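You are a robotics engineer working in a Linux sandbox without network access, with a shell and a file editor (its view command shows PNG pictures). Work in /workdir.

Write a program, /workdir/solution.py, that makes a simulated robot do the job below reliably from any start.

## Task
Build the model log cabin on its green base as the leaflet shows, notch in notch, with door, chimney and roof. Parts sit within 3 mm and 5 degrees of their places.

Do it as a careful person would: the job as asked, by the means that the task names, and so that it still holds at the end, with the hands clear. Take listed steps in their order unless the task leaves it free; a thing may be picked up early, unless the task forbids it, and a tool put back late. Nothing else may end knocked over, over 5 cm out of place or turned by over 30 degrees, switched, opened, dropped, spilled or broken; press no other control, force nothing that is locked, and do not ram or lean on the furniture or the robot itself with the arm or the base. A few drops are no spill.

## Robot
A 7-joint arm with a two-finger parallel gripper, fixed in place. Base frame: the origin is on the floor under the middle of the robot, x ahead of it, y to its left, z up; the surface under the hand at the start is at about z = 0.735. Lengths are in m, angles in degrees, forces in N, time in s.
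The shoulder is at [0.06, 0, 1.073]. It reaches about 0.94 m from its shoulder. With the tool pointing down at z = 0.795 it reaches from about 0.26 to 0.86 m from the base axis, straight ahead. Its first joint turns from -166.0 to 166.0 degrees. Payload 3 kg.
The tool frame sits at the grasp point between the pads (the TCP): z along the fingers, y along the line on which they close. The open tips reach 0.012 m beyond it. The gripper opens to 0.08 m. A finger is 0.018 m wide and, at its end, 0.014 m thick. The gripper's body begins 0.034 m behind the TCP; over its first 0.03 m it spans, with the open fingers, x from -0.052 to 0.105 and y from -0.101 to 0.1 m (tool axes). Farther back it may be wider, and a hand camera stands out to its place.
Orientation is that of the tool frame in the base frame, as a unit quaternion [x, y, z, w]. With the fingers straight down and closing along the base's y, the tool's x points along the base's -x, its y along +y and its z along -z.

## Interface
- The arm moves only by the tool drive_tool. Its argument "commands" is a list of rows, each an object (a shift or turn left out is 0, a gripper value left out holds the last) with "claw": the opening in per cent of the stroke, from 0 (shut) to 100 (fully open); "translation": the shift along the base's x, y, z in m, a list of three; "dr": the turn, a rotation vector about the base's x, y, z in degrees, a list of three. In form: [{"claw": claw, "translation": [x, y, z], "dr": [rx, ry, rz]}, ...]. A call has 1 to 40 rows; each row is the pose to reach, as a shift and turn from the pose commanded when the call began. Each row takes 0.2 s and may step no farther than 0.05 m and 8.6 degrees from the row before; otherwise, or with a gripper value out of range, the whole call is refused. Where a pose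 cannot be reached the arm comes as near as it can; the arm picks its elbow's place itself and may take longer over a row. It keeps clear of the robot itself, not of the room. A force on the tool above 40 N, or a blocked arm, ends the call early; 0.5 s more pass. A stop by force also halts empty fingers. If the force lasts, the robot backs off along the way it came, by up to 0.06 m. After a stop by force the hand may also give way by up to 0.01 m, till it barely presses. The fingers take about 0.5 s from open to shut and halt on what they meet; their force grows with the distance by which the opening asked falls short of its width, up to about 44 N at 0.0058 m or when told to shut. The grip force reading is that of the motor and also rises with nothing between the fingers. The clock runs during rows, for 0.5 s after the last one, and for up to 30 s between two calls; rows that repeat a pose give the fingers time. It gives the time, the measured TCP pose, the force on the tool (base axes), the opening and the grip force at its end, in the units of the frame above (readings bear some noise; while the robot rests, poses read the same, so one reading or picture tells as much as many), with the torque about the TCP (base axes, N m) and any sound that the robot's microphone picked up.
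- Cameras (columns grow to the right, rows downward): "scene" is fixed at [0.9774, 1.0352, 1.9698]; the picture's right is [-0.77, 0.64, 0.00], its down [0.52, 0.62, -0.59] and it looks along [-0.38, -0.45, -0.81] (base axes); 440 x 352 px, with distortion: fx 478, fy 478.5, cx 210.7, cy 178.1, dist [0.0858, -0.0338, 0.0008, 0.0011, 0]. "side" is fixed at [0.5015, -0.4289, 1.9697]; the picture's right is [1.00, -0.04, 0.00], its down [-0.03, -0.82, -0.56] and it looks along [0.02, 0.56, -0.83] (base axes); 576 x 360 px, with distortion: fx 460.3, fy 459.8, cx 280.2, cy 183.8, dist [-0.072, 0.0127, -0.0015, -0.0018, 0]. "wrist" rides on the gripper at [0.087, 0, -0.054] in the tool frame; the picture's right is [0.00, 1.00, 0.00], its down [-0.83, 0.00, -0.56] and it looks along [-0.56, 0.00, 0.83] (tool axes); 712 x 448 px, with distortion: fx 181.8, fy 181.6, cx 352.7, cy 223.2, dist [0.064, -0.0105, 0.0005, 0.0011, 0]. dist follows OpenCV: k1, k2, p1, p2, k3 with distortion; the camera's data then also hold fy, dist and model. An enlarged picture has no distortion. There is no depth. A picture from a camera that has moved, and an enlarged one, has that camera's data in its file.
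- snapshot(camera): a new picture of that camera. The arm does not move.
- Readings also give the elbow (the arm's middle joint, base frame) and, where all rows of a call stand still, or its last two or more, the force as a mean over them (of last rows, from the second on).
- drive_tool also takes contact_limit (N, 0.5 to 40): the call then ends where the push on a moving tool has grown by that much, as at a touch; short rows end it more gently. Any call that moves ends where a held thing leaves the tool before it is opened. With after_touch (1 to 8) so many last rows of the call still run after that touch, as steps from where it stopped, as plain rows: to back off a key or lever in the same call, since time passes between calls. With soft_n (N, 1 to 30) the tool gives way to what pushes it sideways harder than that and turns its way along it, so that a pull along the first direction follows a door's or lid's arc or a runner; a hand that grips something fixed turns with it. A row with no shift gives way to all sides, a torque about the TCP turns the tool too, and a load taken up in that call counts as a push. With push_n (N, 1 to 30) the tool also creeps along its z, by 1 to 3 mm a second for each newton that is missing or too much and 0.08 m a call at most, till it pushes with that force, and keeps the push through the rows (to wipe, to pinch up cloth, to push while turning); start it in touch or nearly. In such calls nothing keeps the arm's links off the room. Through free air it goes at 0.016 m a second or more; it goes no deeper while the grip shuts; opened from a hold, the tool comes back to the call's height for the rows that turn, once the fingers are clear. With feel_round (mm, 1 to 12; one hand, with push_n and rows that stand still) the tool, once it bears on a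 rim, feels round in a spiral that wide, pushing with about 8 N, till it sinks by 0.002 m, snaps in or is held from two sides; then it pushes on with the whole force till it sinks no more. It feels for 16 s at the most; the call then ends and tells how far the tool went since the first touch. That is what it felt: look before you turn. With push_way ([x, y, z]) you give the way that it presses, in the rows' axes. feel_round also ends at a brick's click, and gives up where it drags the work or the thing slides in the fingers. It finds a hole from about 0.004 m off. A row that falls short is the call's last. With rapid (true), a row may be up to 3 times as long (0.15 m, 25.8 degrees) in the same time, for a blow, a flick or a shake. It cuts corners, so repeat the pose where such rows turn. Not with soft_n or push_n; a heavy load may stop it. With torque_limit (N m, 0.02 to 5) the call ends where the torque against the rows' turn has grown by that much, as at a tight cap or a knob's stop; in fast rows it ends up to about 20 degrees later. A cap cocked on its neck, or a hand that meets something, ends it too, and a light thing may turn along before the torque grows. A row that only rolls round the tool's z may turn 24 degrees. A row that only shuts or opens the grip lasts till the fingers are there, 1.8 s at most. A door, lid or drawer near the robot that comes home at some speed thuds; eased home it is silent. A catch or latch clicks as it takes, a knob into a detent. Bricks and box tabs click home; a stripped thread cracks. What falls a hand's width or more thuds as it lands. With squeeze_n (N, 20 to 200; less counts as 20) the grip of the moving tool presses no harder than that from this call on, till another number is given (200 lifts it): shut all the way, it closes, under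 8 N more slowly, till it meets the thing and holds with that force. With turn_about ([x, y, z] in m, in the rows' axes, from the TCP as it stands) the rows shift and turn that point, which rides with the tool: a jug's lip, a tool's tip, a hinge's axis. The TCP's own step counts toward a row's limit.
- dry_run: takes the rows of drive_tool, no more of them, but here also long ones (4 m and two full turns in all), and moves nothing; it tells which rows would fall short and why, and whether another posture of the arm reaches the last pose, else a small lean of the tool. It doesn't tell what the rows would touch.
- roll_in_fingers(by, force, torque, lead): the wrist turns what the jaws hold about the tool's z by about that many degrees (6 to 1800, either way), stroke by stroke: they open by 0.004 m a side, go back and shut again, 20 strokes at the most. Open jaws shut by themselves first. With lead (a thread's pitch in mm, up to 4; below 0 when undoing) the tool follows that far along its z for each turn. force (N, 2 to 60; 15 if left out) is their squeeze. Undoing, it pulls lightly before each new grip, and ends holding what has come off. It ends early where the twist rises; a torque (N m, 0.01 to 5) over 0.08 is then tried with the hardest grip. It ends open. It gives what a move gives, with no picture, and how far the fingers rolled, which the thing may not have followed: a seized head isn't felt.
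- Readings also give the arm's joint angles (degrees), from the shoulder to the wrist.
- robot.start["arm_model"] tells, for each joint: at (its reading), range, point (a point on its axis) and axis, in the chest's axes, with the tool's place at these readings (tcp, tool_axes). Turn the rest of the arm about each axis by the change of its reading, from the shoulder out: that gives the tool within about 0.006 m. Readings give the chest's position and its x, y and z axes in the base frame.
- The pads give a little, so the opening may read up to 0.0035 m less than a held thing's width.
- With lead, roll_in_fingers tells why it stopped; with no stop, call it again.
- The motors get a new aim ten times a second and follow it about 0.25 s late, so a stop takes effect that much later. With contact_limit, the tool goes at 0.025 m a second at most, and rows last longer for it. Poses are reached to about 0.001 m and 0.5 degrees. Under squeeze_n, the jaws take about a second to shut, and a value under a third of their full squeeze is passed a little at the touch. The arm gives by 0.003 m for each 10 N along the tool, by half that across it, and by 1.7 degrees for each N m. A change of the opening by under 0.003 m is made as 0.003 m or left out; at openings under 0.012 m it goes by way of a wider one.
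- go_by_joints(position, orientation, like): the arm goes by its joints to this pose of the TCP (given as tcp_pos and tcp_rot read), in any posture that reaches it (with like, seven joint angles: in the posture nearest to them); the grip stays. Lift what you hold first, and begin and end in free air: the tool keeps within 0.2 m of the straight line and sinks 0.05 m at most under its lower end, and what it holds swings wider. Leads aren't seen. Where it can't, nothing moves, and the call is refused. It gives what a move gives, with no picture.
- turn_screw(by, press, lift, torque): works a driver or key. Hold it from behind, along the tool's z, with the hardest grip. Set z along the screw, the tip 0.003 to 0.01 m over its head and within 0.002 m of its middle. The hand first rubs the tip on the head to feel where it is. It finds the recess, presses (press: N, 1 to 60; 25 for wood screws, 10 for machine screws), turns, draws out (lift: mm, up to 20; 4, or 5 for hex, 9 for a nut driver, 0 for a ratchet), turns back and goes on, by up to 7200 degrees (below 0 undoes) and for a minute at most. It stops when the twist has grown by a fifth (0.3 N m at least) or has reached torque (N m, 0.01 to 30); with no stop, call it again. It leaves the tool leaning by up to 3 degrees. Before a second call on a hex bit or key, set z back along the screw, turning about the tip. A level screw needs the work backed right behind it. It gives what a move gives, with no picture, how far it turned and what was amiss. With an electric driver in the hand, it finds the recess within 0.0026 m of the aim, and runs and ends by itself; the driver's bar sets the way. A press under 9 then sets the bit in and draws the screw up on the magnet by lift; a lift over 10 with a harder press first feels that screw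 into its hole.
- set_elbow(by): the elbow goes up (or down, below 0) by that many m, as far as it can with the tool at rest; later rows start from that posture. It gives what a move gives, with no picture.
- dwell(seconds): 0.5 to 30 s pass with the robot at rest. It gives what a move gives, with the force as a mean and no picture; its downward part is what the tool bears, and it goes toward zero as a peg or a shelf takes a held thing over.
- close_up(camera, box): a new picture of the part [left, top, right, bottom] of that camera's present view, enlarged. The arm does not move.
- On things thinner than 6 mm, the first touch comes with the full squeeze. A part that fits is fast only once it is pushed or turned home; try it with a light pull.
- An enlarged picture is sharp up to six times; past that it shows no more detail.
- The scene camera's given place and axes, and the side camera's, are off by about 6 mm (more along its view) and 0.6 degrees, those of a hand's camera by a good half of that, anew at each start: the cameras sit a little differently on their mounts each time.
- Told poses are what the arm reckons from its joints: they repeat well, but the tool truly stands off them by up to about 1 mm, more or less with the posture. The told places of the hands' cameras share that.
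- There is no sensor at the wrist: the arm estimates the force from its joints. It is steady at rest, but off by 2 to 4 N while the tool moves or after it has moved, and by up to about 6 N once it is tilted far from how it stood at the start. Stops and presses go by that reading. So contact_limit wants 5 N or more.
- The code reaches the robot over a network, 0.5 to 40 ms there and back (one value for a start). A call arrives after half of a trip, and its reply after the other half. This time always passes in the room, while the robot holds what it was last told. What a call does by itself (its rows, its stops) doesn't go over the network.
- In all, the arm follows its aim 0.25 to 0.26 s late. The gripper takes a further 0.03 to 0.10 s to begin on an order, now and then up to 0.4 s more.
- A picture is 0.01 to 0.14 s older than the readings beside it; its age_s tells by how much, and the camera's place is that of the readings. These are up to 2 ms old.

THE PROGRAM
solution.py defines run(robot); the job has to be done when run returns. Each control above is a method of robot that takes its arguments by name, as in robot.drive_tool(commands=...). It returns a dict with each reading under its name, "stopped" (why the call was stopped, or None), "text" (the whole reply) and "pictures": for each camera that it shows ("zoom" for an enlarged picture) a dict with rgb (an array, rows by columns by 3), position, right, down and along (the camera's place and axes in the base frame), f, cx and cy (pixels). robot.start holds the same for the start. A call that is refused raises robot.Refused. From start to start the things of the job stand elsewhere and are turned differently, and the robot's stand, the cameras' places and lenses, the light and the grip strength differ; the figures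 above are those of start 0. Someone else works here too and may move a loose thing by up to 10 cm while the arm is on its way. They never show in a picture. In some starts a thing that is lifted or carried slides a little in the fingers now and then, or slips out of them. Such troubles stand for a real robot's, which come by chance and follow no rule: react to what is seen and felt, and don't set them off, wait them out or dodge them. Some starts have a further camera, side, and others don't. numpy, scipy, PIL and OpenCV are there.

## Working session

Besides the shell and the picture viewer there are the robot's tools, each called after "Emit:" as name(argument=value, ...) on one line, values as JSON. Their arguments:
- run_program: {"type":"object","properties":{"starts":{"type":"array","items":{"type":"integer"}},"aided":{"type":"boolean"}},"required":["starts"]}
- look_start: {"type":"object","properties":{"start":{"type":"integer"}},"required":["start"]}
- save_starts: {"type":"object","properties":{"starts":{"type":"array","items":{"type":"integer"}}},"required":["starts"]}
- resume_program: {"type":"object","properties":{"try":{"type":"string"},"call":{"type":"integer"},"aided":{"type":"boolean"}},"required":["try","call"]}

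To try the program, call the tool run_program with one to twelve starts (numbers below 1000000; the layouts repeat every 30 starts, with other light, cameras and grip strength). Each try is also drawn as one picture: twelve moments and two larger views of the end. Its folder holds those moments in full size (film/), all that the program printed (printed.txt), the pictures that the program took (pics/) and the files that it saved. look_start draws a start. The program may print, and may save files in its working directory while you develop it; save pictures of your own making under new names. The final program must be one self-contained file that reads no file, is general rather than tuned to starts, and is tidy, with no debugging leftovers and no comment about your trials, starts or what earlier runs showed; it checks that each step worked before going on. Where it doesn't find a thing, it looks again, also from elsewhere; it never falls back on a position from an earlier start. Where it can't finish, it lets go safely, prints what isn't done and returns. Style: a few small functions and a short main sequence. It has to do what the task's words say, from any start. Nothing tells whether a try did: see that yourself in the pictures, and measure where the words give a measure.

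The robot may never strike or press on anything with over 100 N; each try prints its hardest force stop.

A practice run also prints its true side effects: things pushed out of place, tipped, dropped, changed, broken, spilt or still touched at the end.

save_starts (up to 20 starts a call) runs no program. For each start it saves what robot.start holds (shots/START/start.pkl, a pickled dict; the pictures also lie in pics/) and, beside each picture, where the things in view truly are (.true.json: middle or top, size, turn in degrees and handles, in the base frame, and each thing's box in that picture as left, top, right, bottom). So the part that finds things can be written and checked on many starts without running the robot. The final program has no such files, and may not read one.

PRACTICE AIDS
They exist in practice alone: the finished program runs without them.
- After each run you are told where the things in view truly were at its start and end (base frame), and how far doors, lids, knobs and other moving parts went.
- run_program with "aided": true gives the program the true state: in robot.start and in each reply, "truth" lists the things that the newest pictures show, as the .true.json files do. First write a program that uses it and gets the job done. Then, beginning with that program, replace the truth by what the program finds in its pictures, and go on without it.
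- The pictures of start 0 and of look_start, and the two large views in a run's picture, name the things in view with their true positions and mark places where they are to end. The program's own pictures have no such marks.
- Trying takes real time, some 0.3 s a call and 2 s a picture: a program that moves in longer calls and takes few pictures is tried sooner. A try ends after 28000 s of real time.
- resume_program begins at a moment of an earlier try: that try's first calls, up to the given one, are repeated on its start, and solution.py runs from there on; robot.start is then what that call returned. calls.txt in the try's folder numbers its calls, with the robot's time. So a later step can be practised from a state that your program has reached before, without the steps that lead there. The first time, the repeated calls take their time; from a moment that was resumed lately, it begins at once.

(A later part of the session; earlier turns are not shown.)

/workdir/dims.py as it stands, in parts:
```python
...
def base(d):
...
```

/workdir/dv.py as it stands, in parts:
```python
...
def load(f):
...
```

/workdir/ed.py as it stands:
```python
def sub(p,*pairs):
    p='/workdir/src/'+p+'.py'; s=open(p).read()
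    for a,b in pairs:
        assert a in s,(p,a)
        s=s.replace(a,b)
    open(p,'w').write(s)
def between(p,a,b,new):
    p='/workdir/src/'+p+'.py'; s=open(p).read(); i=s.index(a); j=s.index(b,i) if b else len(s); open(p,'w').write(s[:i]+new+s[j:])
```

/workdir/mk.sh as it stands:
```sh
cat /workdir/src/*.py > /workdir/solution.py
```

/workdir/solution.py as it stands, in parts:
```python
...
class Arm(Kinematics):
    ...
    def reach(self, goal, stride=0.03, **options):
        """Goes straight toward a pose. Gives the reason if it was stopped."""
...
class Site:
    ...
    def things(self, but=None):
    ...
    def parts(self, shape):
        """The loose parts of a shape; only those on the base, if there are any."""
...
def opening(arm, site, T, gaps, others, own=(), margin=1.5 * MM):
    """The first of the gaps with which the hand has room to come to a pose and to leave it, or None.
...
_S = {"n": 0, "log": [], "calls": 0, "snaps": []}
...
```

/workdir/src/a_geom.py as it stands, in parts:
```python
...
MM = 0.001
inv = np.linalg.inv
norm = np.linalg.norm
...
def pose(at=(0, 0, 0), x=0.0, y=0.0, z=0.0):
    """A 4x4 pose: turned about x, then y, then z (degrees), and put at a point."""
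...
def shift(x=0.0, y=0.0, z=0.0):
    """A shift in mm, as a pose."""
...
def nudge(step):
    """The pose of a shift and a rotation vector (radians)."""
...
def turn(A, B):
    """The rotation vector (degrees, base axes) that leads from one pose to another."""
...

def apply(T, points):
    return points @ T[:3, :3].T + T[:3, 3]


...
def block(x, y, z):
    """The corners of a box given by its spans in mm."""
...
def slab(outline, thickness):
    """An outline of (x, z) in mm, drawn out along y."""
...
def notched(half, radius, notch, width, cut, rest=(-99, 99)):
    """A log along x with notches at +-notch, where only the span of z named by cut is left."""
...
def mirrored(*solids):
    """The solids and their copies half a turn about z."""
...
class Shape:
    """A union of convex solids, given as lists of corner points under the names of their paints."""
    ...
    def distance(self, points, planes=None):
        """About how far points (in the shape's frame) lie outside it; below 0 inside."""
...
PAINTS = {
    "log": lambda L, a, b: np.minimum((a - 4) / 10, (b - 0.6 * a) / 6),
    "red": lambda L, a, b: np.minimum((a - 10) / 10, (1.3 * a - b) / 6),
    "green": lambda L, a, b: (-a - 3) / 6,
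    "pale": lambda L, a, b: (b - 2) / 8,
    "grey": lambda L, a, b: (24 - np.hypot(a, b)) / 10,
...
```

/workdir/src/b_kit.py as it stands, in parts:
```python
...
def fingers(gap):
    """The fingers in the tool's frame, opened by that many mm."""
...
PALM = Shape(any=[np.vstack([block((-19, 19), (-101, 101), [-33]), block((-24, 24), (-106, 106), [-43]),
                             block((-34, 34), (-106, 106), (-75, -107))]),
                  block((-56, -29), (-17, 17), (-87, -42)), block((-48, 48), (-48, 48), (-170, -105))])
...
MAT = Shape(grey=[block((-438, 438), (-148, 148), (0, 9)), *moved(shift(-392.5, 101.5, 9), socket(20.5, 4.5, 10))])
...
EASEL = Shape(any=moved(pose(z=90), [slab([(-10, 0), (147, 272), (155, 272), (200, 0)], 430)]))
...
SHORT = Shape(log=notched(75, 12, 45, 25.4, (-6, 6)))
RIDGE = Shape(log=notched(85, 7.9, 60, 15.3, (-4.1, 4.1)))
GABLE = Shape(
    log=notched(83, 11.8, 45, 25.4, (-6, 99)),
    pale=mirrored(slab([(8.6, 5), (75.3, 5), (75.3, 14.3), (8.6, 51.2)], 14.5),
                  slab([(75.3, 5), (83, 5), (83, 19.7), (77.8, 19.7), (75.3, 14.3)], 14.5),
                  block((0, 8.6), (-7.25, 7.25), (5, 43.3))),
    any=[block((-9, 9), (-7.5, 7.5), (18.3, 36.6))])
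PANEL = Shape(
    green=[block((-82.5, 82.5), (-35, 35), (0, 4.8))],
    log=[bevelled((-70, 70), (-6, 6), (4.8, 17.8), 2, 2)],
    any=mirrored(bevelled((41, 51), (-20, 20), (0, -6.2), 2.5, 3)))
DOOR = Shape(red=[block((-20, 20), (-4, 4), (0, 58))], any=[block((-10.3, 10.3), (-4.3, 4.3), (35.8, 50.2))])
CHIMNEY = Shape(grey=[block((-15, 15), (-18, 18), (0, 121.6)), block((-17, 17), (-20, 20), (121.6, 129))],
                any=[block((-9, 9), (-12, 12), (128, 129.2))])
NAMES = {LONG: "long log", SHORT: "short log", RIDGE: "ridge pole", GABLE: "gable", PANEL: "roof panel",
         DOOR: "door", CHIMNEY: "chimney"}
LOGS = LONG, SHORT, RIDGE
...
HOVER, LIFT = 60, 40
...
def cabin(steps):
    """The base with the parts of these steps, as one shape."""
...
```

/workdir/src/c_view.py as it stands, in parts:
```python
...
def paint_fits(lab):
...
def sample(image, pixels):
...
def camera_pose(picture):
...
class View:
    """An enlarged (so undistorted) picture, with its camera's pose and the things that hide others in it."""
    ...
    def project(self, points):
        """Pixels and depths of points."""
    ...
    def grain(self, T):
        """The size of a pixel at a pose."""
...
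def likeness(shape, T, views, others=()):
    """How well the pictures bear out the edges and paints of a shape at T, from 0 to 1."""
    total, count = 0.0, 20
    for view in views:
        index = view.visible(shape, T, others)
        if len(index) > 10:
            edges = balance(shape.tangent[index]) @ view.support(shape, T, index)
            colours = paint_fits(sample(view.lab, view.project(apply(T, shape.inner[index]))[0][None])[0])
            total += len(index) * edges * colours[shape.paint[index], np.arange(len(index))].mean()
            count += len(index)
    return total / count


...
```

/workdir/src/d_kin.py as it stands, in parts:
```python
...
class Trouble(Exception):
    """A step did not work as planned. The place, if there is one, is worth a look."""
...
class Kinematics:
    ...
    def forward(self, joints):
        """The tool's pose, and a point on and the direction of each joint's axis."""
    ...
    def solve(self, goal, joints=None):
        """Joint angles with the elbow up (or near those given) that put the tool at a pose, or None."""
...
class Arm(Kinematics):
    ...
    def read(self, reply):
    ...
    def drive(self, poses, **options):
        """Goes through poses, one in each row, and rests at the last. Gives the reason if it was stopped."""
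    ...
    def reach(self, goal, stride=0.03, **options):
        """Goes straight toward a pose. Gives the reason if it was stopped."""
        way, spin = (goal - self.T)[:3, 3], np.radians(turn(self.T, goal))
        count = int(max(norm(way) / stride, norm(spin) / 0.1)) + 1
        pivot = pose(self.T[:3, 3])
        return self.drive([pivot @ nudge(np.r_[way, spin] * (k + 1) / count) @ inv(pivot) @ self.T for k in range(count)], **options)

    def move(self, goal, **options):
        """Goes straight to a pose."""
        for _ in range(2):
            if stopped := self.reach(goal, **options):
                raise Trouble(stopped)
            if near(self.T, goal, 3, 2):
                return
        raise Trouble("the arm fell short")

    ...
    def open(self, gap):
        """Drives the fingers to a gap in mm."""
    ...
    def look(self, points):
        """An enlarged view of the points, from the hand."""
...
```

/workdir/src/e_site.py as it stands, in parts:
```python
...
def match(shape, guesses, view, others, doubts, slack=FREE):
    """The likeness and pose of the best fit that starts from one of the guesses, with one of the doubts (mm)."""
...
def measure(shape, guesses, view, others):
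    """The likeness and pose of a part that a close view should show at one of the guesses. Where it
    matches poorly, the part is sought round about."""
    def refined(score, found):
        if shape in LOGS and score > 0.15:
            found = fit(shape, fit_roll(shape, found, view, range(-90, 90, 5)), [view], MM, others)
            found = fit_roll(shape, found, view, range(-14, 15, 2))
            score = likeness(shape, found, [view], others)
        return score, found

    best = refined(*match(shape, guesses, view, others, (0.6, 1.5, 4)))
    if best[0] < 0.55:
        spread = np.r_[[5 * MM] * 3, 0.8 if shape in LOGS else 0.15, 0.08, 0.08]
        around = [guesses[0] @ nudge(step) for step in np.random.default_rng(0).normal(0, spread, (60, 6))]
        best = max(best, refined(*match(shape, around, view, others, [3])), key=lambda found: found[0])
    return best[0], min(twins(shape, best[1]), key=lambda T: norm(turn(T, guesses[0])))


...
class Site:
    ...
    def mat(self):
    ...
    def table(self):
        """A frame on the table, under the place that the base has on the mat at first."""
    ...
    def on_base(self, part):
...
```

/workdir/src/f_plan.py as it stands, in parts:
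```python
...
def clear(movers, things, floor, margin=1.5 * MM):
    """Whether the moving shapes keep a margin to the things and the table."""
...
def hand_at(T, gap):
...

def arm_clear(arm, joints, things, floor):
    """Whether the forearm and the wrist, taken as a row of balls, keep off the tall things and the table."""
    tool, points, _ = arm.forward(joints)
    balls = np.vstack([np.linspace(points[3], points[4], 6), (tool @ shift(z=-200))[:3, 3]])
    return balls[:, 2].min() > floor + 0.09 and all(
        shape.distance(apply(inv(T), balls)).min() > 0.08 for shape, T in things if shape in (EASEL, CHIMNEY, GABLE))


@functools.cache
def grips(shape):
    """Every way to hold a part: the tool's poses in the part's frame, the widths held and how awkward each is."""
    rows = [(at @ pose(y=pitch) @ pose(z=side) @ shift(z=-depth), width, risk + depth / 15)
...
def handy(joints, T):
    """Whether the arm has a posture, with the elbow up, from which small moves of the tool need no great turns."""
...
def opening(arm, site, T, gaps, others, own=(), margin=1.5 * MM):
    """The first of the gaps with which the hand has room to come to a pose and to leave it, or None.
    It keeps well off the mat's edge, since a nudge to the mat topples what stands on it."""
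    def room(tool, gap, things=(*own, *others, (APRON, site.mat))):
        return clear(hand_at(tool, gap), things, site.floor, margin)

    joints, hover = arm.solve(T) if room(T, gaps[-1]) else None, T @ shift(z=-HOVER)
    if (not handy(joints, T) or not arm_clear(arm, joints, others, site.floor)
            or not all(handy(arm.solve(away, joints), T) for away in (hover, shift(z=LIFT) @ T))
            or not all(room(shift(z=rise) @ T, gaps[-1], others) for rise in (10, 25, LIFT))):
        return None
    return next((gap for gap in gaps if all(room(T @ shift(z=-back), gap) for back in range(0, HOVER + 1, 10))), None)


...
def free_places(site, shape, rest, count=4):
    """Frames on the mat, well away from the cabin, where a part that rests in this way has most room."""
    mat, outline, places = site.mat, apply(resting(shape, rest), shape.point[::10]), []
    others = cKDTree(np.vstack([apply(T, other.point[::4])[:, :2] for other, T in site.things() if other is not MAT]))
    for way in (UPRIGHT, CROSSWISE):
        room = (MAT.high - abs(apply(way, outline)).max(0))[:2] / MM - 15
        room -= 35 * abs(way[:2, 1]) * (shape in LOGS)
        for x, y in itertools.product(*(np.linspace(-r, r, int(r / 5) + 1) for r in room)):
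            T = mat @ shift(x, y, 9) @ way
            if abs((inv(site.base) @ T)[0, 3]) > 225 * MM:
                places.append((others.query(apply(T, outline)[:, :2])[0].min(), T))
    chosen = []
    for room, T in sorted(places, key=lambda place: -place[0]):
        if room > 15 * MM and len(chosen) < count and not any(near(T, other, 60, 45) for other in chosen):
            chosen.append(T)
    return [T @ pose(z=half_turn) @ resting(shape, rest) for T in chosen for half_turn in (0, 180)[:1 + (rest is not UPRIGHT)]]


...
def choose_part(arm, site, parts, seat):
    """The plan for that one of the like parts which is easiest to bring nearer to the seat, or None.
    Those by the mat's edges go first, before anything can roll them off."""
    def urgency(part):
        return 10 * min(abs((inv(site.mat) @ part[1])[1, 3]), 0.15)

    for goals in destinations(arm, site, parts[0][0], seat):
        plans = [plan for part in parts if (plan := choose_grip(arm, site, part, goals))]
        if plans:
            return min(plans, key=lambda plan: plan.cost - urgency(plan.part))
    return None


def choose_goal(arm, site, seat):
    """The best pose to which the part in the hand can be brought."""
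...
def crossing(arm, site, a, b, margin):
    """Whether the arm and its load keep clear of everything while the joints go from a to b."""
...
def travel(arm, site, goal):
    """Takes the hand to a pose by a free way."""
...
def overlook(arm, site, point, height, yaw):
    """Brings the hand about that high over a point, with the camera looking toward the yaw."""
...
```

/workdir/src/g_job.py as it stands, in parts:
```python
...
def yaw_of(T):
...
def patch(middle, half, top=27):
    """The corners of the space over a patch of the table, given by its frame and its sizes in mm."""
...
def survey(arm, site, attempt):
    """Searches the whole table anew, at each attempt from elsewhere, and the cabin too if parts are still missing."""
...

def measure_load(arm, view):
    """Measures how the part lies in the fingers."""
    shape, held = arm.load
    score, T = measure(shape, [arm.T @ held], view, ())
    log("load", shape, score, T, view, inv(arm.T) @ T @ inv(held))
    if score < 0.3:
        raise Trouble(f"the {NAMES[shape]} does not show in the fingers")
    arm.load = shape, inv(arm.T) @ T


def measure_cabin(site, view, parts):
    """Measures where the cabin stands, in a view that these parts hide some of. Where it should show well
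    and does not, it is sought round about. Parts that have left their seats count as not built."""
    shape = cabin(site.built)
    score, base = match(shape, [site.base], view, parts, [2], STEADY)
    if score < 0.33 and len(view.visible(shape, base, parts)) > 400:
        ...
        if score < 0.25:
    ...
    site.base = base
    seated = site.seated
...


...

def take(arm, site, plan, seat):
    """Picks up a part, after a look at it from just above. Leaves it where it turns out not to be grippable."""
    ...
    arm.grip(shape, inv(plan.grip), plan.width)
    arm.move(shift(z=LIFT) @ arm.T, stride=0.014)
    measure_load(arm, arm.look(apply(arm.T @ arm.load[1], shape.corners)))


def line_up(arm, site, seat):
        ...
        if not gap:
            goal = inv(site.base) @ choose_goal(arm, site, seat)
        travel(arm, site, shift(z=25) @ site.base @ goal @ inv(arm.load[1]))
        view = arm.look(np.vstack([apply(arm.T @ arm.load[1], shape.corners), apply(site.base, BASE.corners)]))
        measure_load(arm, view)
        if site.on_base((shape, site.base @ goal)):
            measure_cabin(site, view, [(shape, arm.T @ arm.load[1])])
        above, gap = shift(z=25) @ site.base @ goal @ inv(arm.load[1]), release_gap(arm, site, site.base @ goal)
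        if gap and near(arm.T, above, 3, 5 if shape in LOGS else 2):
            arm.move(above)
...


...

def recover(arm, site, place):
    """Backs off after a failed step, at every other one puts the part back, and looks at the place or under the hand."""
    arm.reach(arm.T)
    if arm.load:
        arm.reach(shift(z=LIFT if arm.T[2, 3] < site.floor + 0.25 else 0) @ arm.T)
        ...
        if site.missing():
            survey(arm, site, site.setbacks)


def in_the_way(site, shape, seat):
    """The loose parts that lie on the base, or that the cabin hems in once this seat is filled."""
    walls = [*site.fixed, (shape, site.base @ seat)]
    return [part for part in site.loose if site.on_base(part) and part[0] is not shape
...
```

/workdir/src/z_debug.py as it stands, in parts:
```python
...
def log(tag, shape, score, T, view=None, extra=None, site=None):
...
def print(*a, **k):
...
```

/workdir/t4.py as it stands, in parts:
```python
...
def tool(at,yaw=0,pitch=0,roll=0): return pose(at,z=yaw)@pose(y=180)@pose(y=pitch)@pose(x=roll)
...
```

```bash
cd /workdir && cat > t57.py <<'E'
# rescoring of logged fits: t57.py OUT RUNS
exec(open('lib.py').read())
res={}
for run in sys.argv[2:]:
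    L=pickle.load(open(f'runs/{run}/log.pkl','rb')); sn=pickle.load(open(f'runs/{run}/snaps.pkl','rb'))[0]
    files=sorted(glob.glob(f'runs/{run}/pics/*zoom.png'),key=lambda p:(len(p),p))
    for tag,k,T,m,VT in L:
        if tag in('sight','load','seated'):
            p=load(files[m]); v=View(p); v.T=VT; tool=camera_pose(p)@inv(sn['eye']); g={'GABLE':14,'PANEL':12,'RIDGE':14,'DOOR':40,'CHIMNEY':33}.get(k,22)+(0 if tag=='load' else 16)
            v.screens=[(fingers(g),tool),(PALM,tool@shift(z=-2))]
            res[run,m,tag,k]=likeness(globals()[k],T,[v])
pickle.dump(res,open(sys.argv[1],'wb'))
E
R="046_start62 046_start66 046_start65 046_start68 046_start44 046_start63"
python t57.py tmp/r0.pkl $R
cat > e1.py <<'E'
from ed import *
sub('c_view',
('''            colours = paint_fits(sample(view.lab, view.project(apply(T, shape.inner[index]))[0][None])[0])
''','''            inset = np.clip(view.grain(T) / MM, 0.4, 1) * (shape.inner - shape.point)[index]
            colours = paint_fits(sample(view.lab, view.project(apply(T, shape.point[index] + inset))[0][None])[0])
'''))
between('b_kit','GABLE = Shape(','PANEL = Shape(','''GABLE = Shape(
    pale=notched(83, 11.8, 45, 25.4, (-6, 99)) + mirrored(
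        slab([(8.6, 5), (75.3, 5), (75.3, 14.3), (8.6, 51.2)], 14.5), block((0, 8.6), (-7.25, 7.25), (5, 43.3)),
        slab([(75.3, 5), (83, 5), (83, 19.7), (77.8, 19.7), (75.3, 14.3)], 14.5)),
    any=[block((-9, 9), (-7.5, 7.5), (18.3, 36.6))])
GABLE.paint[(GABLE.point[:, 2] < 7 * MM) & (abs(GABLE.point[:, 0]) < 82.5 * MM)] = list(PAINTS).index("log")
''')
E
python e1.py; python t57.py tmp/r1.pkl $R; python - <<'E'
import pickle,numpy as np,collections
a,b=[pickle.load(open(f'/workdir/tmp/r{i}.pkl','rb')) for i in (0,1)]
for k in 'LONG SHORT RIDGE GABLE PANEL DOOR CHIMNEY'.split():
    x=np.array([(a[q],b[q]) for q in a if q[3]==k and a[q]>.4]); print(k,len(x),np.percentile(x,[5,50],axis=0).round(2).tolist(),(x[:,1]-x[:,0]).min().round(2))
print([(q[0][-2:],q[1],round(float(a[q]),2),round(float(b[q]),2)) for q in a if q[3]=='GABLE' and a[q]<=.5])
E
```

```text
LONG 174 [[0.55, 0.56], [0.68, 0.69]] -0.08
SHORT 116 [[0.54, 0.57], [0.68, 0.67]] -0.03
RIDGE 31 [[0.55, 0.57], [0.66, 0.66]] -0.01
GABLE 83 [[0.44, 0.6], [0.6, 0.7]] 0.01
PANEL 33 [[0.62, 0.61], [0.72, 0.72]] -0.06
DOOR 24 [[0.58, 0.57], [0.63, 0.61]] -0.03
CHIMNEY 28 [[0.57, 0.57], [0.72, 0.72]] -0.01
[('62', 86, 0.13, 0.13), ('62', 101, 0.26, 0.27), ('62', 116, 0.21, 0.22), ('62', 145, 0.36, 0.4), ('62', 148, 0.34, 0.45), ('62', 151, 0.34, 0.65), ('62', 156, 0.25, 0.27), ('62', 157, 0.27, 0.29), ('62', 161, 0.25, 0.25), ('62', 162, 0.24, 0.23), ('66', 101, 0.42, 0.48), ('66', 102, 0.47, 0.6), ('66', 104, 0.39, 0.71), ('66', 113, 0.49, 0.71), ('66', 114, 0.35, 0.36), ('66', 115, 0.43, 0.49), ('66', 116, 0.27, 0.28), ('66', 136, 0.47, 0.73), ('66', 137, 0.31, 0.67), ('66', 138, 0.39, 0.66), ('66', 139, 0.48, 0.66), ('66', 216, 0.22, 0.28), ('66', 308, 0.15, 0.19), ('66', 404, 0.17, 0.22), ('65', 118, 0.45, 0.62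), ('65', 119, 0.38, 0.6), ('68', 98, 0.46, 0.58), ('68', 105, 0.25, 0.23), ('68', 112, 0.36, 0.37), ('68', 113, 0.43, 0.46), ('63', 76, 0.43, 0.63), ('63', 77, 0.44, 0.65)]
```

```bash
cd /workdir && cat > e1.py <<'E'
from ed import *
between('f_plan','def arm_clear(','@functools.cache\ndef grips','''def arm_clear(arm, joints, things, floor):
    """Whether the forearm and the wrist, taken as a row of balls, keep off the things and the table."""
    tool, points, axes = arm.forward(joints)
    balls = np.vstack([np.linspace(points[3], points[4], 6), points[4] + np.outer((0.04, -0.04), axes[5]),
                       (tool @ shift(z=-200))[:3, 3]])
    return balls[:, 2].min() > floor + 0.09 and all(
        shape.distance(apply(inv(T), balls)).min() > 0.08
        for shape, T in things if shape is EASEL or T[2, 3] + 2 * shape.radius + 0.08 > balls[:, 2].min())


''')
between('f_plan','    joints, hover = arm.solve(T)','    return next((gap','''    def reached(joints):
        return handy(joints, T) and arm_clear(arm, joints, others, site.floor)

    joints = arm.solve(T) if room(T, gaps[-1]) else None
    if (not reached(joints) or not all(reached(arm.solve(away, joints)) for away in (T @ shift(z=-HOVER), shift(z=LIFT) @ T))
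            or not all(room(shift(z=rise) @ T, gaps[-1], others) for rise in (10, 25, LIFT))):
        return None
''')
sub('f_plan',('''        return clear(hand_at(tool, gap), things, site.floor, margin)

    def reached''','''        return clear(hand_at(tool, gap), things, site.floor, margin)

    def reached'''),
('''        room -= 35 * abs(way[:2, 1]) * (shape in LOGS)
''','''        room -= 35 * abs(way[:2, 1]) * (shape in LOGS) + np.array([0, 60]) * (shape is GABLE)
'''),
('''    Those by the mat's edges go first, before anything can roll them off."""
    def urgency(part):
        return 10 * min(abs((inv(site.mat) @ part[1])[1, 3]), 0.15)
''','''    Inner parts go first and make way for the outer ones, unless one of those teeters on the mat's edge."""
    def cost(plan):
        y = (inv(site.mat) @ plan.part[1])[1, 3]
        return plan.cost + 10 * min(abs(y), 0.15) * (abs(y - MAT.low[1]) > 6 * MM)
'''),
('key=lambda plan: plan.cost - urgency(plan.part))','key=cost)'))
sub('e_site',('''        best = max(best, refined(*match(shape, around, view, others, [3])), key=lambda found: found[0])
''','''        afar = refined(*match(shape, around, view, others, [3]))
        best = afar if afar[0] > best[0] + 0.08 else best
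'''))
between('g_job','def measure_load(','def measure_cabin(','''def measure_load(arm, view):
    """Measures how the part lies in the fingers, between which it may have turned."""
    shape, held = arm.load
    score, T = measure(shape, [arm.T @ held], view, ())
    if score < 0.45:
        turned = measure(shape, [arm.T @ pose(y=angle) @ held for angle in sorted(range(-45, 46, 3), key=abs)], view, ())
        score, T = turned if turned[0] > score + 0.08 else (score, T)
    log("load", shape, score, T, view, inv(arm.T) @ T @ inv(held))
    if score < 0.35:
        raise Trouble(f"the {NAMES[shape]} does not show in the fingers")
    arm.load = shape, inv(arm.T) @ T


''')
sub('g_job',('''    arm.move(shift(z=LIFT) @ arm.T, stride=0.014)
''','''    lift(arm, site)
'''),
('''def take(arm, site, plan, seat):''','''def lift(arm, site):
    """Lifts the part in the hand. A log is drawn toward the mat's middle on the way, away from the table's edge."""
    shape, T = arm.load[0], arm.T @ arm.load[1]
    y = (inv(site.mat) @ T)[1, 3] if shape in LOGS and not site.on_base((shape, T)) else 0
    for way in np.arange(min(abs(y) - 0.03, 0.09), 0.005, -0.01):
        inward = pose(-np.sign(y) * way * site.mat[:3, 1])
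        poses = [shift(z=15) @ arm.T, inward @ shift(z=15) @ arm.T, inward @ shift(z=LIFT) @ arm.T]
        postures = [arm.solve(tool) for tool in poses]
        if all(map(handy, postures, poses)) and all(crossing(arm, site, *leg, 4 * MM) for leg in itertools.pairwise(postures)):
            break
    else:
        poses = [shift(z=LIFT) @ arm.T]
    if stopped := arm.drive([T for leg in itertools.pairwise([arm.T, *poses]) for T in straight(*leg, 0.012)]):
        raise Trouble(stopped)


def turn_first(arm, site, tool):
    """Turns a log on the spot if that leaves it crosswise, in which way it cannot roll to the table's edge."""
    turned = pose((arm.T - tool)[:3, 3]) @ tool
    if arm.load[0] in LOGS and abs((inv(site.mat) @ turned @ arm.load[1])[1, 0]) > 0.7:
        joints = arm.solve(turned)
        if handy(joints, turned) and crossing(arm, site, arm.joints, joints, 10 * MM):
            travel(arm, site, turned)


def take(arm, site, plan, seat):'''),
('''            goal = inv(site.base) @ choose_goal(arm, site, seat)
''','''            goal = inv(site.base) @ choose_goal(arm, site, seat)
            turn_first(arm, site, site.base @ goal @ inv(arm.load[1]))
'''),
('''        measure_load(arm, view)
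        if site.on_base((shape, site.base @ goal)):
            measure_cabin(site, view, [(shape, arm.T @ arm.load[1])])
''','''        if site.on_base((shape, site.base @ goal)):
            measure_cabin(site, view, [(shape, arm.T @ arm.load[1])])
        measure_load(arm, view)
'''),
('''def recover(arm, site, place):
    """Backs off after a failed step, at every other one puts the part back, and looks at the place or under the hand."""
''','''def recover(arm, site, place):
    """Backs off after a failed step, and at every other one puts the part back. With an empty hand it looks
    at the place or under the hand, and at the cabin."""
'''),
('''            survey(arm, site, site.setbacks)


def in_the_way''','''            survey(arm, site, site.setbacks)
        overlook(arm, site, (site.base @ shift(y=-60))[:3, 3], 0.26, yaw_of(site.base) + 90)
        measure_cabin(site, arm.look(patch(site.base, (200, 160), 130)), site.loose)


def in_the_way'''))
sub('a_geom',('''def apply(T, points):''','''def straight(A, B, stride):
    """Poses on the straight way from A to B, at most a stride apart."""
    step = np.r_[(B - A)[:3, 3], np.radians(turn(A, B))]
    count, pivot = int(max(norm(step[:3]) / stride, norm(step[3:]) / 0.1)) + 1, pose(A[:3, 3])
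    return [pivot @ nudge(step * (k + 1) / count) @ inv(pivot) @ A for k in range(count)]


def apply(T, points):'''))
between('d_kin','        way, spin = (goal - self.T)','    def move(','''        return self.drive(straight(self.T, goal, stride), **options)

''')
E
python e1.py && sh mk.sh; (timeout 550 python t29.py $(seq 0 14) > tmp/a.txt &) ; timeout 550 python t29.py $(seq 15 29) > tmp/b.txt; sleep 15; cat tmp/a.txt tmp/b.txt | cut -c1-130 | tr -s ' ' | tr '\n' ' ' | sed 's/ == /\n/g' | grep '\['; grep -c == tmp/a.txt tmp/b.txt
```

```text
1 12s  LONG [ -68.5 -226.3 -15. -88. 0. -177. ] lean 8 35 w23.0 c1.9 t45 1s
12 14s  PANEL [-458.8 -52.3 -16. 0. -5.5 -18. ] lean 6 8 w12 c1.0 t21 3s
14 17s  SHORT [241.2 -58. -6. 0. 0. -1. ] lean 0 0 w17.3 c3.5 t0 1s
22 13s  LONG [-330.2 205.1 -15.1 -84. 0. 19. ] lean 6 30 w23.0 c2.4 t60 2s
23 13s  LONG [-247.4 120.9 -15. 0. 0. 178. ] lean 0 0 w17.3 c3.5 t0 1s
tmp/a.txt:15
tmp/b.txt:15
```

```bash
cd /workdir && cat > exp_topple.py <<'E'


_work2 = work


def work(arm, site, shape, seat, attempt):
    rng = np.random.default_rng(int(abs(arm.lens["f"]) * 1000) % 9973)
    when, side = rng.choice([4, 8, 12]), rng.choice([1, -1])
    if len(site.built) == when and not _S.get("toppled") and not arm.load:
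        _S["toppled"] = True
        gables = sorted(site.parts(GABLE), key=lambda p: (inv(site.base) @ p[1])[1, 3] * side)
        at = apply(inv(site.base), gables[0][1][:3, 3]) / MM
        for yaw in (90, -90):
            T = site.base @ shift(at[0] + 18, at[1] - side * 24, at[2] + 46) @ pose(y=180, z=yaw)
            if opening(arm, site, T, [2], site.things()):
                arm.open(0)
                travel(arm, site, shift(z=50) @ T)
                arm.move(T)
                arm.reach(pose(site.base[:3, 1] * side * 0.016) @ T, stride=0.004)
                arm.reach(shift(z=80) @ arm.T)
                print("TOPPLED", when, side)
                break
    _work2(arm, site, shape, seat, attempt)
E
sh mk.sh; cat exp_topple.py >> solution.py
```

```text
(no output)
```

Emit:
run_program(starts=[69,70,77,82,83,84,85,86,87,88,89,72], aided=true)

```text
start 69: the program crashed; ended at 763 s after 451 calls; force stops 0; side effects: none; picture: runs/047_start69/film.png
truly, at the start (base frame, m): model cabin base middle [0.505, 0.454, 0.759], turned -45.0 degrees; long toy log middle [0.214, 0.504, 0.756], turned -45.0 degrees; long toy log middle [0.25, 0.54, 0.756], turned -45.0 degrees; short toy log middle [0.554, 0.165, 0.756], turned -45.0 degrees; short toy log middle [0.589, 0.2, 0.756], turned -45.0 degrees; long toy log middle [0.285, 0.575, 0.756], turned -45.0 degrees; long toy log middle [0.32, 0.61, 0.756], turned -45.0 degrees; short toy log middle [0.624, 0.235, 0.756], turned -45.0 degrees; short toy log middle [0.66, 0.271, 0.756], turned -45.0 degrees; long toy log middle [0.356, 0.646, 0.756], turned -45.0 degrees; long toy log middle [0.417, 0.784, 0.751], turned 20.0 degrees; toy gable middle [0.695, 0.306, 0.775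], turned -45.0 degrees; toy roof panel middle [0.065, 0.721, 0.748], turned -164.0 degrees; toy gable middle [0.73, 0.342, 0.775], turned -45.0 degrees; toy roof panel middle [0.69, 0.037, 0.753], turned -110.0 degrees; toy ridge pole middle [0.35, 0.374, 0.752], turned -13.0 degrees
truly, at the end (base frame, m): model cabin base middle [0.505, 0.454, 0.759], turned -45.0 degrees; long toy log middle [0.528, 0.496, 0.823], turned -45.0 degrees; long toy log middle [0.464, 0.432, 0.799], turned -45.0 degrees; short toy log middle [0.453, 0.506, 0.811], turned -135.0 degrees; short toy log middle [0.538, 0.421, 0.787], turned -135.0 degrees; long toy log middle [0.464, 0.432, 0.774], turned -45.0 degrees; long toy log middle [0.527, 0.495, 0.774], turned -45.0 degrees; short toy log middle [0.453, 0.506, 0.787], turned -135.0 degrees; short toy log middle [0.538, 0.421, 0.811], turned -135.0 degrees; long toy log middle [0.527, 0.495, 0.799], turned -45.0 degrees; long toy log middle [0.463, 0.432, 0.823], turned -45.0 degrees; toy gable middle [0.724, 0.335, 0.754], turned -45.0 degrees; toy roof panel middle [0.065, 0.721, 0.748], turned -164.0 degrees; toy gable middle [0.769, 0.378, 0.745], turned -45.0 degrees; toy roof panel middle [0.69, 0.037, 0.753], turned -110.0 degrees; toy ridge pole middle [0.231, 0.589, 0.752], turned -45.0 degrees
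TOPPLED 4 1
Trying again: a gable has moved
Traceback (most recent call last):
  File "solution.py", line 1705, in run
    _run(_Robot(robot))
    ~~~~^^^^^^^^^^^^^^^
  File "solution.py", line 1603, in run
    build(arm, site)
    ~~~~~^^^^^^^^^^^
  File "solution.py", line 1573, in build
    work(arm, site, shape, seat, attempts[step])
    ~~~~^^^^^^^^^^^^^^^^^^^^^^^^^^^^^^^^^^^^^^^^
  File "solution.py", line 1728, in work
    _work2(arm, site, shape, seat, attempt)
    ~~~~~~^^^^^^^^^^^^^^^^^^^^^^^^^^^^^^^^^
  File "solution.py", line 1666, in work
    _work(arm, site, shape, seat, attempt)
    ~~~~~^^^^^^^^^^^^^^^^^^^^^^^^^^^^^^^^^
  File "solution.py", line 1555, in work
    advance(arm, site, shape, seat, attempt)
    ~~~~~~~^^^^^^^^^^^^^^^^^^^^^^^^^^^^^^^^^
  File "solution.py", line 1546, in advance
    plan = choose_move(arm, site, shape, seat, attempt)
  File "solution.py", line 1534, in choose_move
    if plan := choose_part(arm, site, parts, seat if parts[0][0] is shape else None):
               ~~~~~~~~~~~^^^^^^^^^^^^^^^^^^^^^^^^^^^^^^^^^^^^^^^^^^^^^^^^^^^^^^^^^^
  File "solution.py", line 1066, in choose_part
    for goals in destinations(arm, site, parts[0][0], seat):
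                 ~~~~~~~~~~~~^^^^^^^^^^^^^^^^^^^^^^^^^^^^^^
  File "solution.py", line 1053, in destinations
    places = [place for place in free_places(site, shape, rest)
                                 ~~~~~~~~~~~^^^^^^^^^^^^^^^^^^^
  File "solution.py", line 1024, in free_places
    for x, y in itertools.product(*(np.linspace(-r, r, int(r / 5) + 1) for r in room)):
                ~~~~~~~~~~~~~~~~~^^^^^^^^^^^^^^^^^^^^^^^^^^^^^^^^^^^^^^^^^^^^^^^^^^^^^
  File "solution.py", line 1024, in <genexpr>
    for x, y in itertools.product(*(np.linspace(-r, r, int(r / 5) + 1) for r in room)):
                                    ~~~~~~~~~~~^^^^^^^^^^^^^^^^^^^^^^^
ValueError: Number of samples, -1, must be non-negative.

start 70: the program crashed; ended at 4813 s after 1580 calls; force stops 0; side effects: cabin long0 on the floor; picture: runs/047_start70/film.png
truly, at the start (base frame, m): model cabin base middle [0.47, 0.418, 0.759], turned -45.0 degrees; long toy log middle [0.142, 0.444, 0.747], turned -42.0 degrees; long toy log middle [0.214, 0.504, 0.756], turned -45.0 degrees; short toy log middle [0.518, 0.13, 0.756], turned -45.0 degrees; short toy log middle [0.554, 0.165, 0.756], turned -45.0 degrees; long toy log middle [0.25, 0.54, 0.756], turned -45.0 degrees; long toy log middle [0.285, 0.575, 0.756], turned -45.0 degrees; short toy log middle [0.589, 0.2, 0.756], turned -45.0 degrees; short toy log middle [0.624, 0.236, 0.756], turned -45.0 degrees; long toy log middle [0.32, 0.61, 0.756], turned -45.0 degrees; long toy log middle [0.287, 0.814, 0.747], turned 149.0 degrees; toy gable middle [0.686, 0.246, 0.775], turned 129.0 degrees; toy roof panel middle [0.125, 0.705, 0.752], turned -19.0 degrees; toy gable middle [0.695, 0.306, 0.775], turned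 -45.0 degrees; toy roof panel middle [0.71, 0.024, 0.752], turned -24.0 degrees; toy ridge pole middle [0.303, 0.323, 0.752], turned -22.0 degrees
truly, at the end (base frame, m): model cabin base middle [0.47, 0.418, 0.759], turned -45.0 degrees; long toy log middle [0.0, 0.306, 0.016], turned -50.0 degrees; long toy log middle [0.493, 0.46, 0.799], turned -45.0 degrees; short toy log middle [0.417, 0.47, 0.811], turned -135.0 degrees; short toy log middle [0.418, 0.471, 0.787], turned -135.0 degrees; long toy log middle [0.428, 0.396, 0.774], turned -45.0 degrees; long toy log middle [0.492, 0.46, 0.774], turned -45.0 degrees; short toy log middle [0.503, 0.385, 0.787], turned -135.0 degrees; short toy log middle [0.502, 0.385, 0.811], turned -135.0 degrees; long toy log middle [0.429, 0.396, 0.799], turned -45.0 degrees; long toy log middle [0.493, 0.459, 0.823], turned 135.0 degrees; toy gable middle [0.72, 0.274, 0.754], turned 128.0 degrees; toy roof panel middle [0.125, 0.705, 0.752], turned -19.0 degrees; toy gable middle [0.74, 0.351, 0.745], turned -46.0 degrees; toy roof panel middle [0.71, 0.024, 0.752], turned -24.0 degrees; toy ridge pole middle [0.139, 0.555, 0.752], turned -45.0 degrees
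sight
Trying again: no long log is in sight
Trying again: no long log is in sight
Trying again: no long log is in sight
Trying again: no long log is in sight
Traceback (most recent call last):
  File "solution.py", line 1705, in run
    _run(_Robot(robot))
    ~~~~^^^^^^^^^^^^^^^
  File "solution.py", line 1603, in run
    build(arm, site)
    ~~~~~^^^^^^^^^^^
  File "solution.py", line 1573, in build
    work(arm, site, shape, seat, attempts[step])
    ~~~~^^^^^^^^^^^^^^^^^^^^^^^^^^^^^^^^^^^^^^^^
  File "solution.py", line 1728, in work
    _work2(arm, site, shape, seat, attempt)
    ~~~~~~^^^^^^^^^^^^^^^^^^^^^^^^^^^^^^^^^
  File "solution.py", line 1666, in work
    _work(arm, site, shape, seat, attempt)
    ~~~~~^^^^^^^^^^^^^^^^^^^^^^^^^^^^^^^^^
  File "solution.py", line 1555, in work
    advance(arm, site, shape, seat, attempt)
    ~~~~~~~^^^^^^^^^^^^^^^^^^^^^^^^^^^^^^^^^
  File "solution.py", line 1546, in advance
    plan = choose_move(arm, site, shape, seat, attempt)
  File "solution.py", line 1534, in choose_move
    if plan := choose_part(arm, site, parts, seat if parts[0][0] is shape else None):
               ~~~~~~~~~~~^^^^^^^^^^^^^^^^^^^^^^^^^^^^^^^^^^^^^^^^^^^^^^^^^^^^^^^^^^
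  File "solution.py", line 1066, in choose_part
    for goals in destinations(arm, site, parts[0][0], seat):
                 ~~~~~~~~~~~~^^^^^^^^^^^^^^^^^^^^^^^^^^^^^^
  File "solution.py", line 1053, in destinations
    places = [place for place in free_places(site, shape, rest)
                                 ~~~~~~~~~~~^^^^^^^^^^^^^^^^^^^
  File "solution.py", line 1024, in free_places
    for x, y in itertools.product(*(np.linspace(-r, r, int(r / 5) + 1) for r in room)):
                ~~~~~~~~~~~~~~~~~^^^^^^^^^^^^^^^^^^^^^^^^^^^^^^^^^^^^^^^^^^^^^^^^^^^^^
  File "solution.py", line 1024, in <genexpr>
    for x, y in itertools.product(*(np.linspace(-r, r, int(r / 5) + 1) for r in room)):
                                    ~~~~~~~~~~~^^^^^^^^^^^^^^^^^^^^^^^
ValueError: Number of samples, -1, must be non-negative.

start 77: the program ran to its end; ended at 1488 s after 759 calls; force stops 0; side effects: none; picture: runs/047_start77/film.png
truly, at the start (base frame, m): model cabin base middle [0.528, 0.013, 0.759], turned -90.0 degrees; long toy log middle [0.358, 0.255, 0.756], turned -90.0 degrees; long toy log middle [0.408, 0.255, 0.756], turned -90.0 degrees; short toy log middle [0.358, -0.225, 0.756], turned -90.0 degrees; short toy log middle [0.408, -0.225, 0.756], turned -90.0 degrees; long toy log middle [0.458, 0.255, 0.756], turned -90.0 degrees; long toy log middle [0.508, 0.255, 0.756], turned -90.0 degrees; short toy log middle [0.458, -0.225, 0.756], turned -90.0 degrees; short toy log middle [0.507, -0.207, 0.756], turned 99.0 degrees; long toy log middle [0.558, 0.255, 0.756], turned -90.0 degrees; long toy log middle [0.608, 0.255, 0.756], turned -90.0 degrees; toy gable middle [0.558, -0.225, 0.775], turned -90.0 degrees; toy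 roof panel middle [0.394, 0.465, 0.753], turned -1.0 degrees; toy gable middle [0.608, -0.225, 0.775], turned -90.0 degrees; toy roof panel middle [0.435, -0.377, 0.756], turned 0.0 degrees; toy ridge pole middle [0.368, 0.015, 0.752], turned -90.0 degrees
truly, at the end (base frame, m): model cabin base middle [0.528, 0.013, 0.759], turned -90.0 degrees; long toy log middle [0.573, 0.027, 0.823], turned 90.0 degrees; long toy log middle [0.573, 0.027, 0.799], turned -90.0 degrees; short toy log middle [0.529, 0.087, 0.786], turned -180.0 degrees; short toy log middle [0.528, -0.033, 0.811], turned 0.0 degrees; long toy log middle [0.573, 0.026, 0.774], turned -90.0 degrees; long toy log middle [0.483, 0.027, 0.774], turned -90.0 degrees; short toy log middle [0.528, 0.087, 0.811], turned 180.0 degrees; short toy log middle [0.528, -0.033, 0.786], turned 1.0 degrees; long toy log middle [0.483, 0.027, 0.799], turned -90.0 degrees; long toy log middle [0.483, 0.027, 0.823], turned -90.0 degrees; toy gable middle [0.528, -0.034, 0.855], turned 0.0 degrees; toy roof panel middle [0.394, 0.466, 0.753], turned 0.0 degrees; toy gable middle [0.529, 0.087, 0.855], turned 180.0 degrees; toy roof panel middle [0.435, -0.377, 0.756], turned 0.0 degrees; toy ridge pole middle [0.368, 0.015, 0.752], turned -90.0 degrees
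Trying again: the short log slipped out of the fingers
TOPPLED 4 1
Trying again: the long log slipped out of the fingers
Trying again: the long log slipped out of the fingers
Trying again: a gable has moved
Trying again: the gable slipped out of the fingers
Trying again: the gable slipped out of the fingers
Trying again: the gable slipped out of the fingers
Trying again: no ridge pole can be gripped
Trying again: no ridge pole can be gripped
Trying again: no ridge pole can be gripped
Trying again: no ridge pole can be gripped
Trying again: no ridge pole can be gripped
Trying again: no ridge pole can be gripped
Trying again: no ridge pole can be gripped
Trying again: no ridge pole can be gripped
Trying again: no ridge pole can be gripped
Trying again: no ridge pole can be gripped
Trying again: no ridge pole can be gripped
Trying again: no ridge pole can be gripped
Trying again: no ridge pole can be gripped
Trying again: no ridge pole can be gripped
Not done: the ridge pole could not be seated, so the steps from there on are left

start 82: the program crashed; ended at 1068 s after 560 calls; force stops 0; side effects: cabin gable1 is still touched; picture: runs/047_start82/film.png
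truly, at the start (base frame, m): model cabin base middle [0.434, 0.383, 0.759], turned -45.0 degrees; long toy log middle [0.12, 0.429, 0.756], turned -54.0 degrees; long toy log middle [0.179, 0.469, 0.756], turned -45.0 degrees; short toy log middle [0.483, 0.094, 0.756], turned -45.0 degrees; short toy log middle [0.518, 0.13, 0.756], turned -45.0 degrees; long toy log middle [0.214, 0.504, 0.756], turned -45.0 degrees; long toy log middle [0.25, 0.54, 0.756], turned -45.0 degrees; short toy log middle [0.554, 0.165, 0.756], turned -45.0 degrees; short toy log middle [0.589, 0.2, 0.756], turned -45.0 degrees; long toy log middle [0.285, 0.575, 0.756], turned -45.0 degrees; long toy log middle [0.336, 0.771, 0.747], turned -26.0 degrees; toy gable middle [0.624, 0.236, 0.775], turned -45.0 degrees; toy roof panel middle [0.074, 0.633, 0.752], turned -53.0 degrees; toy gable middle [0.66, 0.271, 0.775], turned -45.0 degrees; toy roof panel middle [0.67, 0.005, 0.756], turned 30.0 degrees; toy ridge pole middle [0.288, 0.294, 0.752], turned 121.0 degrees
truly, at the end (base frame, m): model cabin base middle [0.434, 0.383, 0.759], turned -45.0 degrees; long toy log middle [0.457, 0.425, 0.823], turned -45.0 degrees; long toy log middle [0.457, 0.424, 0.799], turned -45.0 degrees; short toy log middle [0.383, 0.435, 0.811], turned -135.0 degrees; short toy log middle [0.382, 0.435, 0.786], turned -135.0 degrees; long toy log middle [0.457, 0.424, 0.774], turned -45.0 degrees; long toy log middle [0.393, 0.36, 0.774], turned -45.0 degrees; short toy log middle [0.468, 0.35, 0.786], turned -135.0 degrees; short toy log middle [0.467, 0.351, 0.811], turned -135.0 degrees; long toy log middle [0.393, 0.361, 0.799], turned -45.0 degrees; long toy log middle [0.393, 0.36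, 0.823], turned 135.0 degrees; toy gable middle [0.467, 0.35, 0.855], turned 45.0 degrees; toy roof panel middle [0.074, 0.633, 0.752], turned -53.0 degrees; toy gable middle [0.7, 0.311, 0.785], turned -46.0 degrees; toy roof panel middle [0.67, 0.005, 0.756], turned 30.0 degrees; toy ridge pole middle [0.216, 0.604, 0.752], turned 135.0 degrees
ost recent call last):
  File "<frozen runpy>", line 203, in _run_module_as_main
  File "<frozen runpy>", line 88, in _run_code
  File "solution.py", line 1705, in run
    _run(_Robot(robot))
    ~~~~^^^^^^^^^^^^^^^
  File "solution.py", line 1603, in run
    build(arm, site)
    ~~~~~^^^^^^^^^^^
  File "solution.py", line 1573, in build
    work(arm, site, shape, seat, attempts[step])
    ~~~~^^^^^^^^^^^^^^^^^^^^^^^^^^^^^^^^^^^^^^^^
  File "solution.py", line 1728, in work
    _work2(arm, site, shape, seat, attempt)
    ~~~~~~^^^^^^^^^^^^^^^^^^^^^^^^^^^^^^^^^
  File "solution.py", line 1666, in work
    _work(arm, site, shape, seat, attempt)
    ~~~~~^^^^^^^^^^^^^^^^^^^^^^^^^^^^^^^^^
  File "solution.py", line 1555, in work
    advance(arm, site, shape, seat, attempt)
    ~~~~~~~^^^^^^^^^^^^^^^^^^^^^^^^^^^^^^^^^
  File "solution.py", line 1549, in advance
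    set_down(arm, site, seat if arm.load[0] is shape else None)
    ~~~~~~~~^^^^^^^^^^^^^^^^^^^^^^^^^^^^^^^^^^^^^^^^^^^^^^^^^^^
  File "solution.py", line 1471, in set_down
    shape, (goal, gap) = arm.load[0], line_up(arm, site, seat)
                                      ~~~~~~~^^^^^^^^^^^^^^^^^
  File "solution.py", line 1432, in line_up
    goal = inv(site.base) @ choose_goal(arm, site, seat)
                            ~~~~~~~~~~~^^^^^^^^^^^^^^^^^
  File "solution.py", line 1076, in choose_goal
    for goals in destinations(arm, site, shape, seat):
                 ~~~~~~~~~~~~^^^^^^^^^^^^^^^^^^^^^^^^
  File "solution.py", line 1053, in destinations
    places = [place for place in free_places(site, shape, rest)
                                 ~~~~~~~~~~~^^^^^^^^^^^^^^^^^^^
  File "solution.py", line 1024, in free_places
    for x, y in itertools.product(*(np.linspace(-r, r, int(r / 5) + 1) for r in room)):
                ~~~~~~~~~~~~~~~~~^^^^^^^^^^^^^^^^^^^^^^^^^^^^^^^^^^^^^^^^^^^^^^^^^^^^^
  File "solution.py", line 1024, in <genexpr>
    for x, y in itertools.product(*(np.linspace(-r, r, int(r / 5) + 1) for r in room)):
                                    ~~~~~~~~~~~^^^^^^^^^^^^^^^^^^^^^^^
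    raise ValueError(
        f"Number of samples, {num}, must be non-negative."
    )
ValueError: Number of samples, -1, must be non-negative.

start 83: the program crashed; ended at 683 s after 441 calls; force stops 0; side effects: none; picture: runs/047_start83/film.png
truly, at the start (base frame, m): model cabin base middle [0.47, 0.418, 0.759], turned -45.0 degrees; long toy log middle [0.179, 0.469, 0.756], turned -45.0 degrees; long toy log middle [0.214, 0.504, 0.756], turned -45.0 degrees; short toy log middle [0.518, 0.13, 0.756], turned -45.0 degrees; short toy log middle [0.554, 0.165, 0.756], turned -45.0 degrees; long toy log middle [0.25, 0.54, 0.756], turned -45.0 degrees; long toy log middle [0.285, 0.575, 0.756], turned -45.0 degrees; short toy log middle [0.589, 0.2, 0.756], turned -45.0 degrees; short toy log middle [0.624, 0.236, 0.756], turned -45.0 degrees; long toy log middle [0.32, 0.61, 0.756], turned -45.0 degrees; long toy log middle [0.371, 0.688, 0.747], turned 133.0 degrees; toy gable middle [0.66, 0.271, 0.775], turned -45.0 degrees; toy roof panel middle [0.083, 0.627, 0.756], turned 27.0 degrees; toy gable middle [0.695, 0.306, 0.775], turned -45.0 degrees; toy roof panel middle [0.745, 0.071, 0.752], turned -49.0 degrees; toy ridge pole middle [0.286, 0.289, 0.743], turned -37.0 degrees
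truly, at the end (base frame, m): model cabin base middle [0.47, 0.418, 0.759], turned -45.0 degrees; long toy log middle [0.492, 0.461, 0.823], turned -45.0 degrees; long toy log middle [0.492, 0.46, 0.799], turned -45.0 degrees; short toy log middle [0.502, 0.386, 0.811], turned -135.0 degrees; short toy log middle [0.418, 0.471, 0.787], turned -135.0 degrees; long toy log middle [0.492, 0.46, 0.774], turned -45.0 degrees; long toy log middle [0.428, 0.396, 0.774], turned -45.0 degrees; short toy log middle [0.503, 0.386, 0.787], turned -135.0 degrees; short toy log middle [0.417, 0.471, 0.811], turned -135.0 degrees; long toy log middle [0.429, 0.396, 0.799], turned -45.0 degrees; long toy log middle [0.429, 0.396, 0.823], turned 135.0 degrees; toy gable middle [0.691, 0.302, 0.754], turned -45.0 degrees; toy roof panel middle [0.083, 0.627, 0.756], turned 27.0 degrees; toy gable middle [0.735, 0.347, 0.745], turned -43.0 degrees; toy roof panel middle [0.745, 0.071, 0.752], turned -49.0 degrees; toy ridge pole middle [0.286, 0.289, 0.743], turned -37.0 degrees
TOPPLED 4 1
Trying again: a gable has moved
Traceback (most recent call last):
  File "solution.py", line 1705, in run
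    _run(_Robot(robot))
    ~~~~^^^^^^^^^^^^^^^
  File "solution.py", line 1603, in run
    build(arm, site)
    ~~~~~^^^^^^^^^^^
  File "solution.py", line 1573, in build
    work(arm, site, shape, seat, attempts[step])
    ~~~~^^^^^^^^^^^^^^^^^^^^^^^^^^^^^^^^^^^^^^^^
  File "solution.py", line 1728, in work
    _work2(arm, site, shape, seat, attempt)
    ~~~~~~^^^^^^^^^^^^^^^^^^^^^^^^^^^^^^^^^
  File "solution.py", line 1666, in work
    _work(arm, site, shape, seat, attempt)
    ~~~~~^^^^^^^^^^^^^^^^^^^^^^^^^^^^^^^^^
  File "solution.py", line 1555, in work
    advance(arm, site, shape, seat, attempt)
    ~~~~~~~^^^^^^^^^^^^^^^^^^^^^^^^^^^^^^^^^
  File "solution.py", line 1546, in advance
    plan = choose_move(arm, site, shape, seat, attempt)
  File "solution.py", line 1534, in choose_move
    if plan := choose_part(arm, site, parts, seat if parts[0][0] is shape else None):
               ~~~~~~~~~~~^^^^^^^^^^^^^^^^^^^^^^^^^^^^^^^^^^^^^^^^^^^^^^^^^^^^^^^^^^
  File "solution.py", line 1066, in choose_part
    for goals in destinations(arm, site, parts[0][0], seat):
                 ~~~~~~~~~~~~^^^^^^^^^^^^^^^^^^^^^^^^^^^^^^
  File "solution.py", line 1053, in destinations
    places = [place for place in free_places(site, shape, rest)
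                                 ~~~~~~~~~~~^^^^^^^^^^^^^^^^^^^
  File "solution.py", line 1024, in free_places
    for x, y in itertools.product(*(np.linspace(-r, r, int(r / 5) + 1) for r in room)):
                ~~~~~~~~~~~~~~~~~^^^^^^^^^^^^^^^^^^^^^^^^^^^^^^^^^^^^^^^^^^^^^^^^^^^^^
  File "solution.py", line 1024, in <genexpr>
    for x, y in itertools.product(*(np.linspace(-r, r, int(r / 5) + 1) for r in room)):
                                    ~~~~~~~~~~~^^^^^^^^^^^^^^^^^^^^^^^
ValueError: Number of samples, -1, must be non-negative.

start 84: the program ran to its end; ended at 675 s after 435 calls; force stops 0; side effects: none; picture: runs/047_start84/film.png
truly, at the start (base frame, m): model cabin base middle [0.528, 0.013, 0.759], turned -90.0 degrees; long toy log middle [0.358, 0.255, 0.756], turned -90.0 degrees; long toy log middle [0.408, 0.255, 0.756], turned -90.0 degrees; short toy log middle [0.358, -0.225, 0.756], turned -90.0 degrees; short toy log middle [0.408, -0.225, 0.756], turned -90.0 degrees; long toy log middle [0.458, 0.255, 0.756], turned -90.0 degrees; long toy log middle [0.508, 0.255, 0.756], turned -90.0 degrees; short toy log middle [0.458, -0.225, 0.756], turned -90.0 degrees; short toy log middle [0.508, -0.225, 0.756], turned -90.0 degrees; long toy log middle [0.558, 0.255, 0.756], turned -90.0 degrees; long toy log middle [0.661, 0.418, 0.752], turned -123.0 degrees; toy gable middle [0.558, -0.225, 0.775], turned -90.0 degrees; toy roof panel middle [0.429, 0.439, 0.756], turned -41.0 degrees; toy gable middle [0.608, -0.225, 0.775], turned -90.0 degrees; toy roof panel middle [0.353, -0.4, 0.753], turned -135.0 degrees; toy ridge pole middle [0.342, 0.045, 0.752], turned -96.0 degrees
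truly, at the end (base frame, m): model cabin base middle [0.528, 0.013, 0.759], turned -90.0 degrees; long toy log middle [0.574, 0.027, 0.823], turned -90.0 degrees; long toy log middle [0.574, 0.027, 0.799], turned -90.0 degrees; short toy log middle [0.529, -0.033, 0.811], turned -180.0 degrees; short toy log middle [0.529, -0.033, 0.786], turned 180.0 degrees; long toy log middle [0.573, 0.027, 0.774], turned -90.0 degrees; long toy log middle [0.483, 0.026, 0.774], turned -90.0 degrees; short toy log middle [0.529, 0.087, 0.786], turned -180.0 degrees; short toy log middle [0.529, 0.087, 0.811], turned -179.0 degrees; long toy log middle [0.484, 0.027, 0.799], turned -90.0 degrees; long toy log middle [0.484, 0.026, 0.823], turned -90.0 degrees; toy gable middle [0.528, -0.034, 0.855], turned 180.0 degrees; toy roof panel middle [0.575, 0.026, 0.872], turned -90.0 degrees; toy gable middle [0.528, 0.087, 0.855], turned 180.0 degrees; toy roof panel middle [0.481, 0.027, 0.872], turned -90.0 degrees; toy ridge pole middle [0.529, 0.027, 0.883], turned -90.0 degrees

start 85: the program crashed; ended at 1069 s after 549 calls; force stops 0; side effects: none; picture: runs/047_start85/film.png
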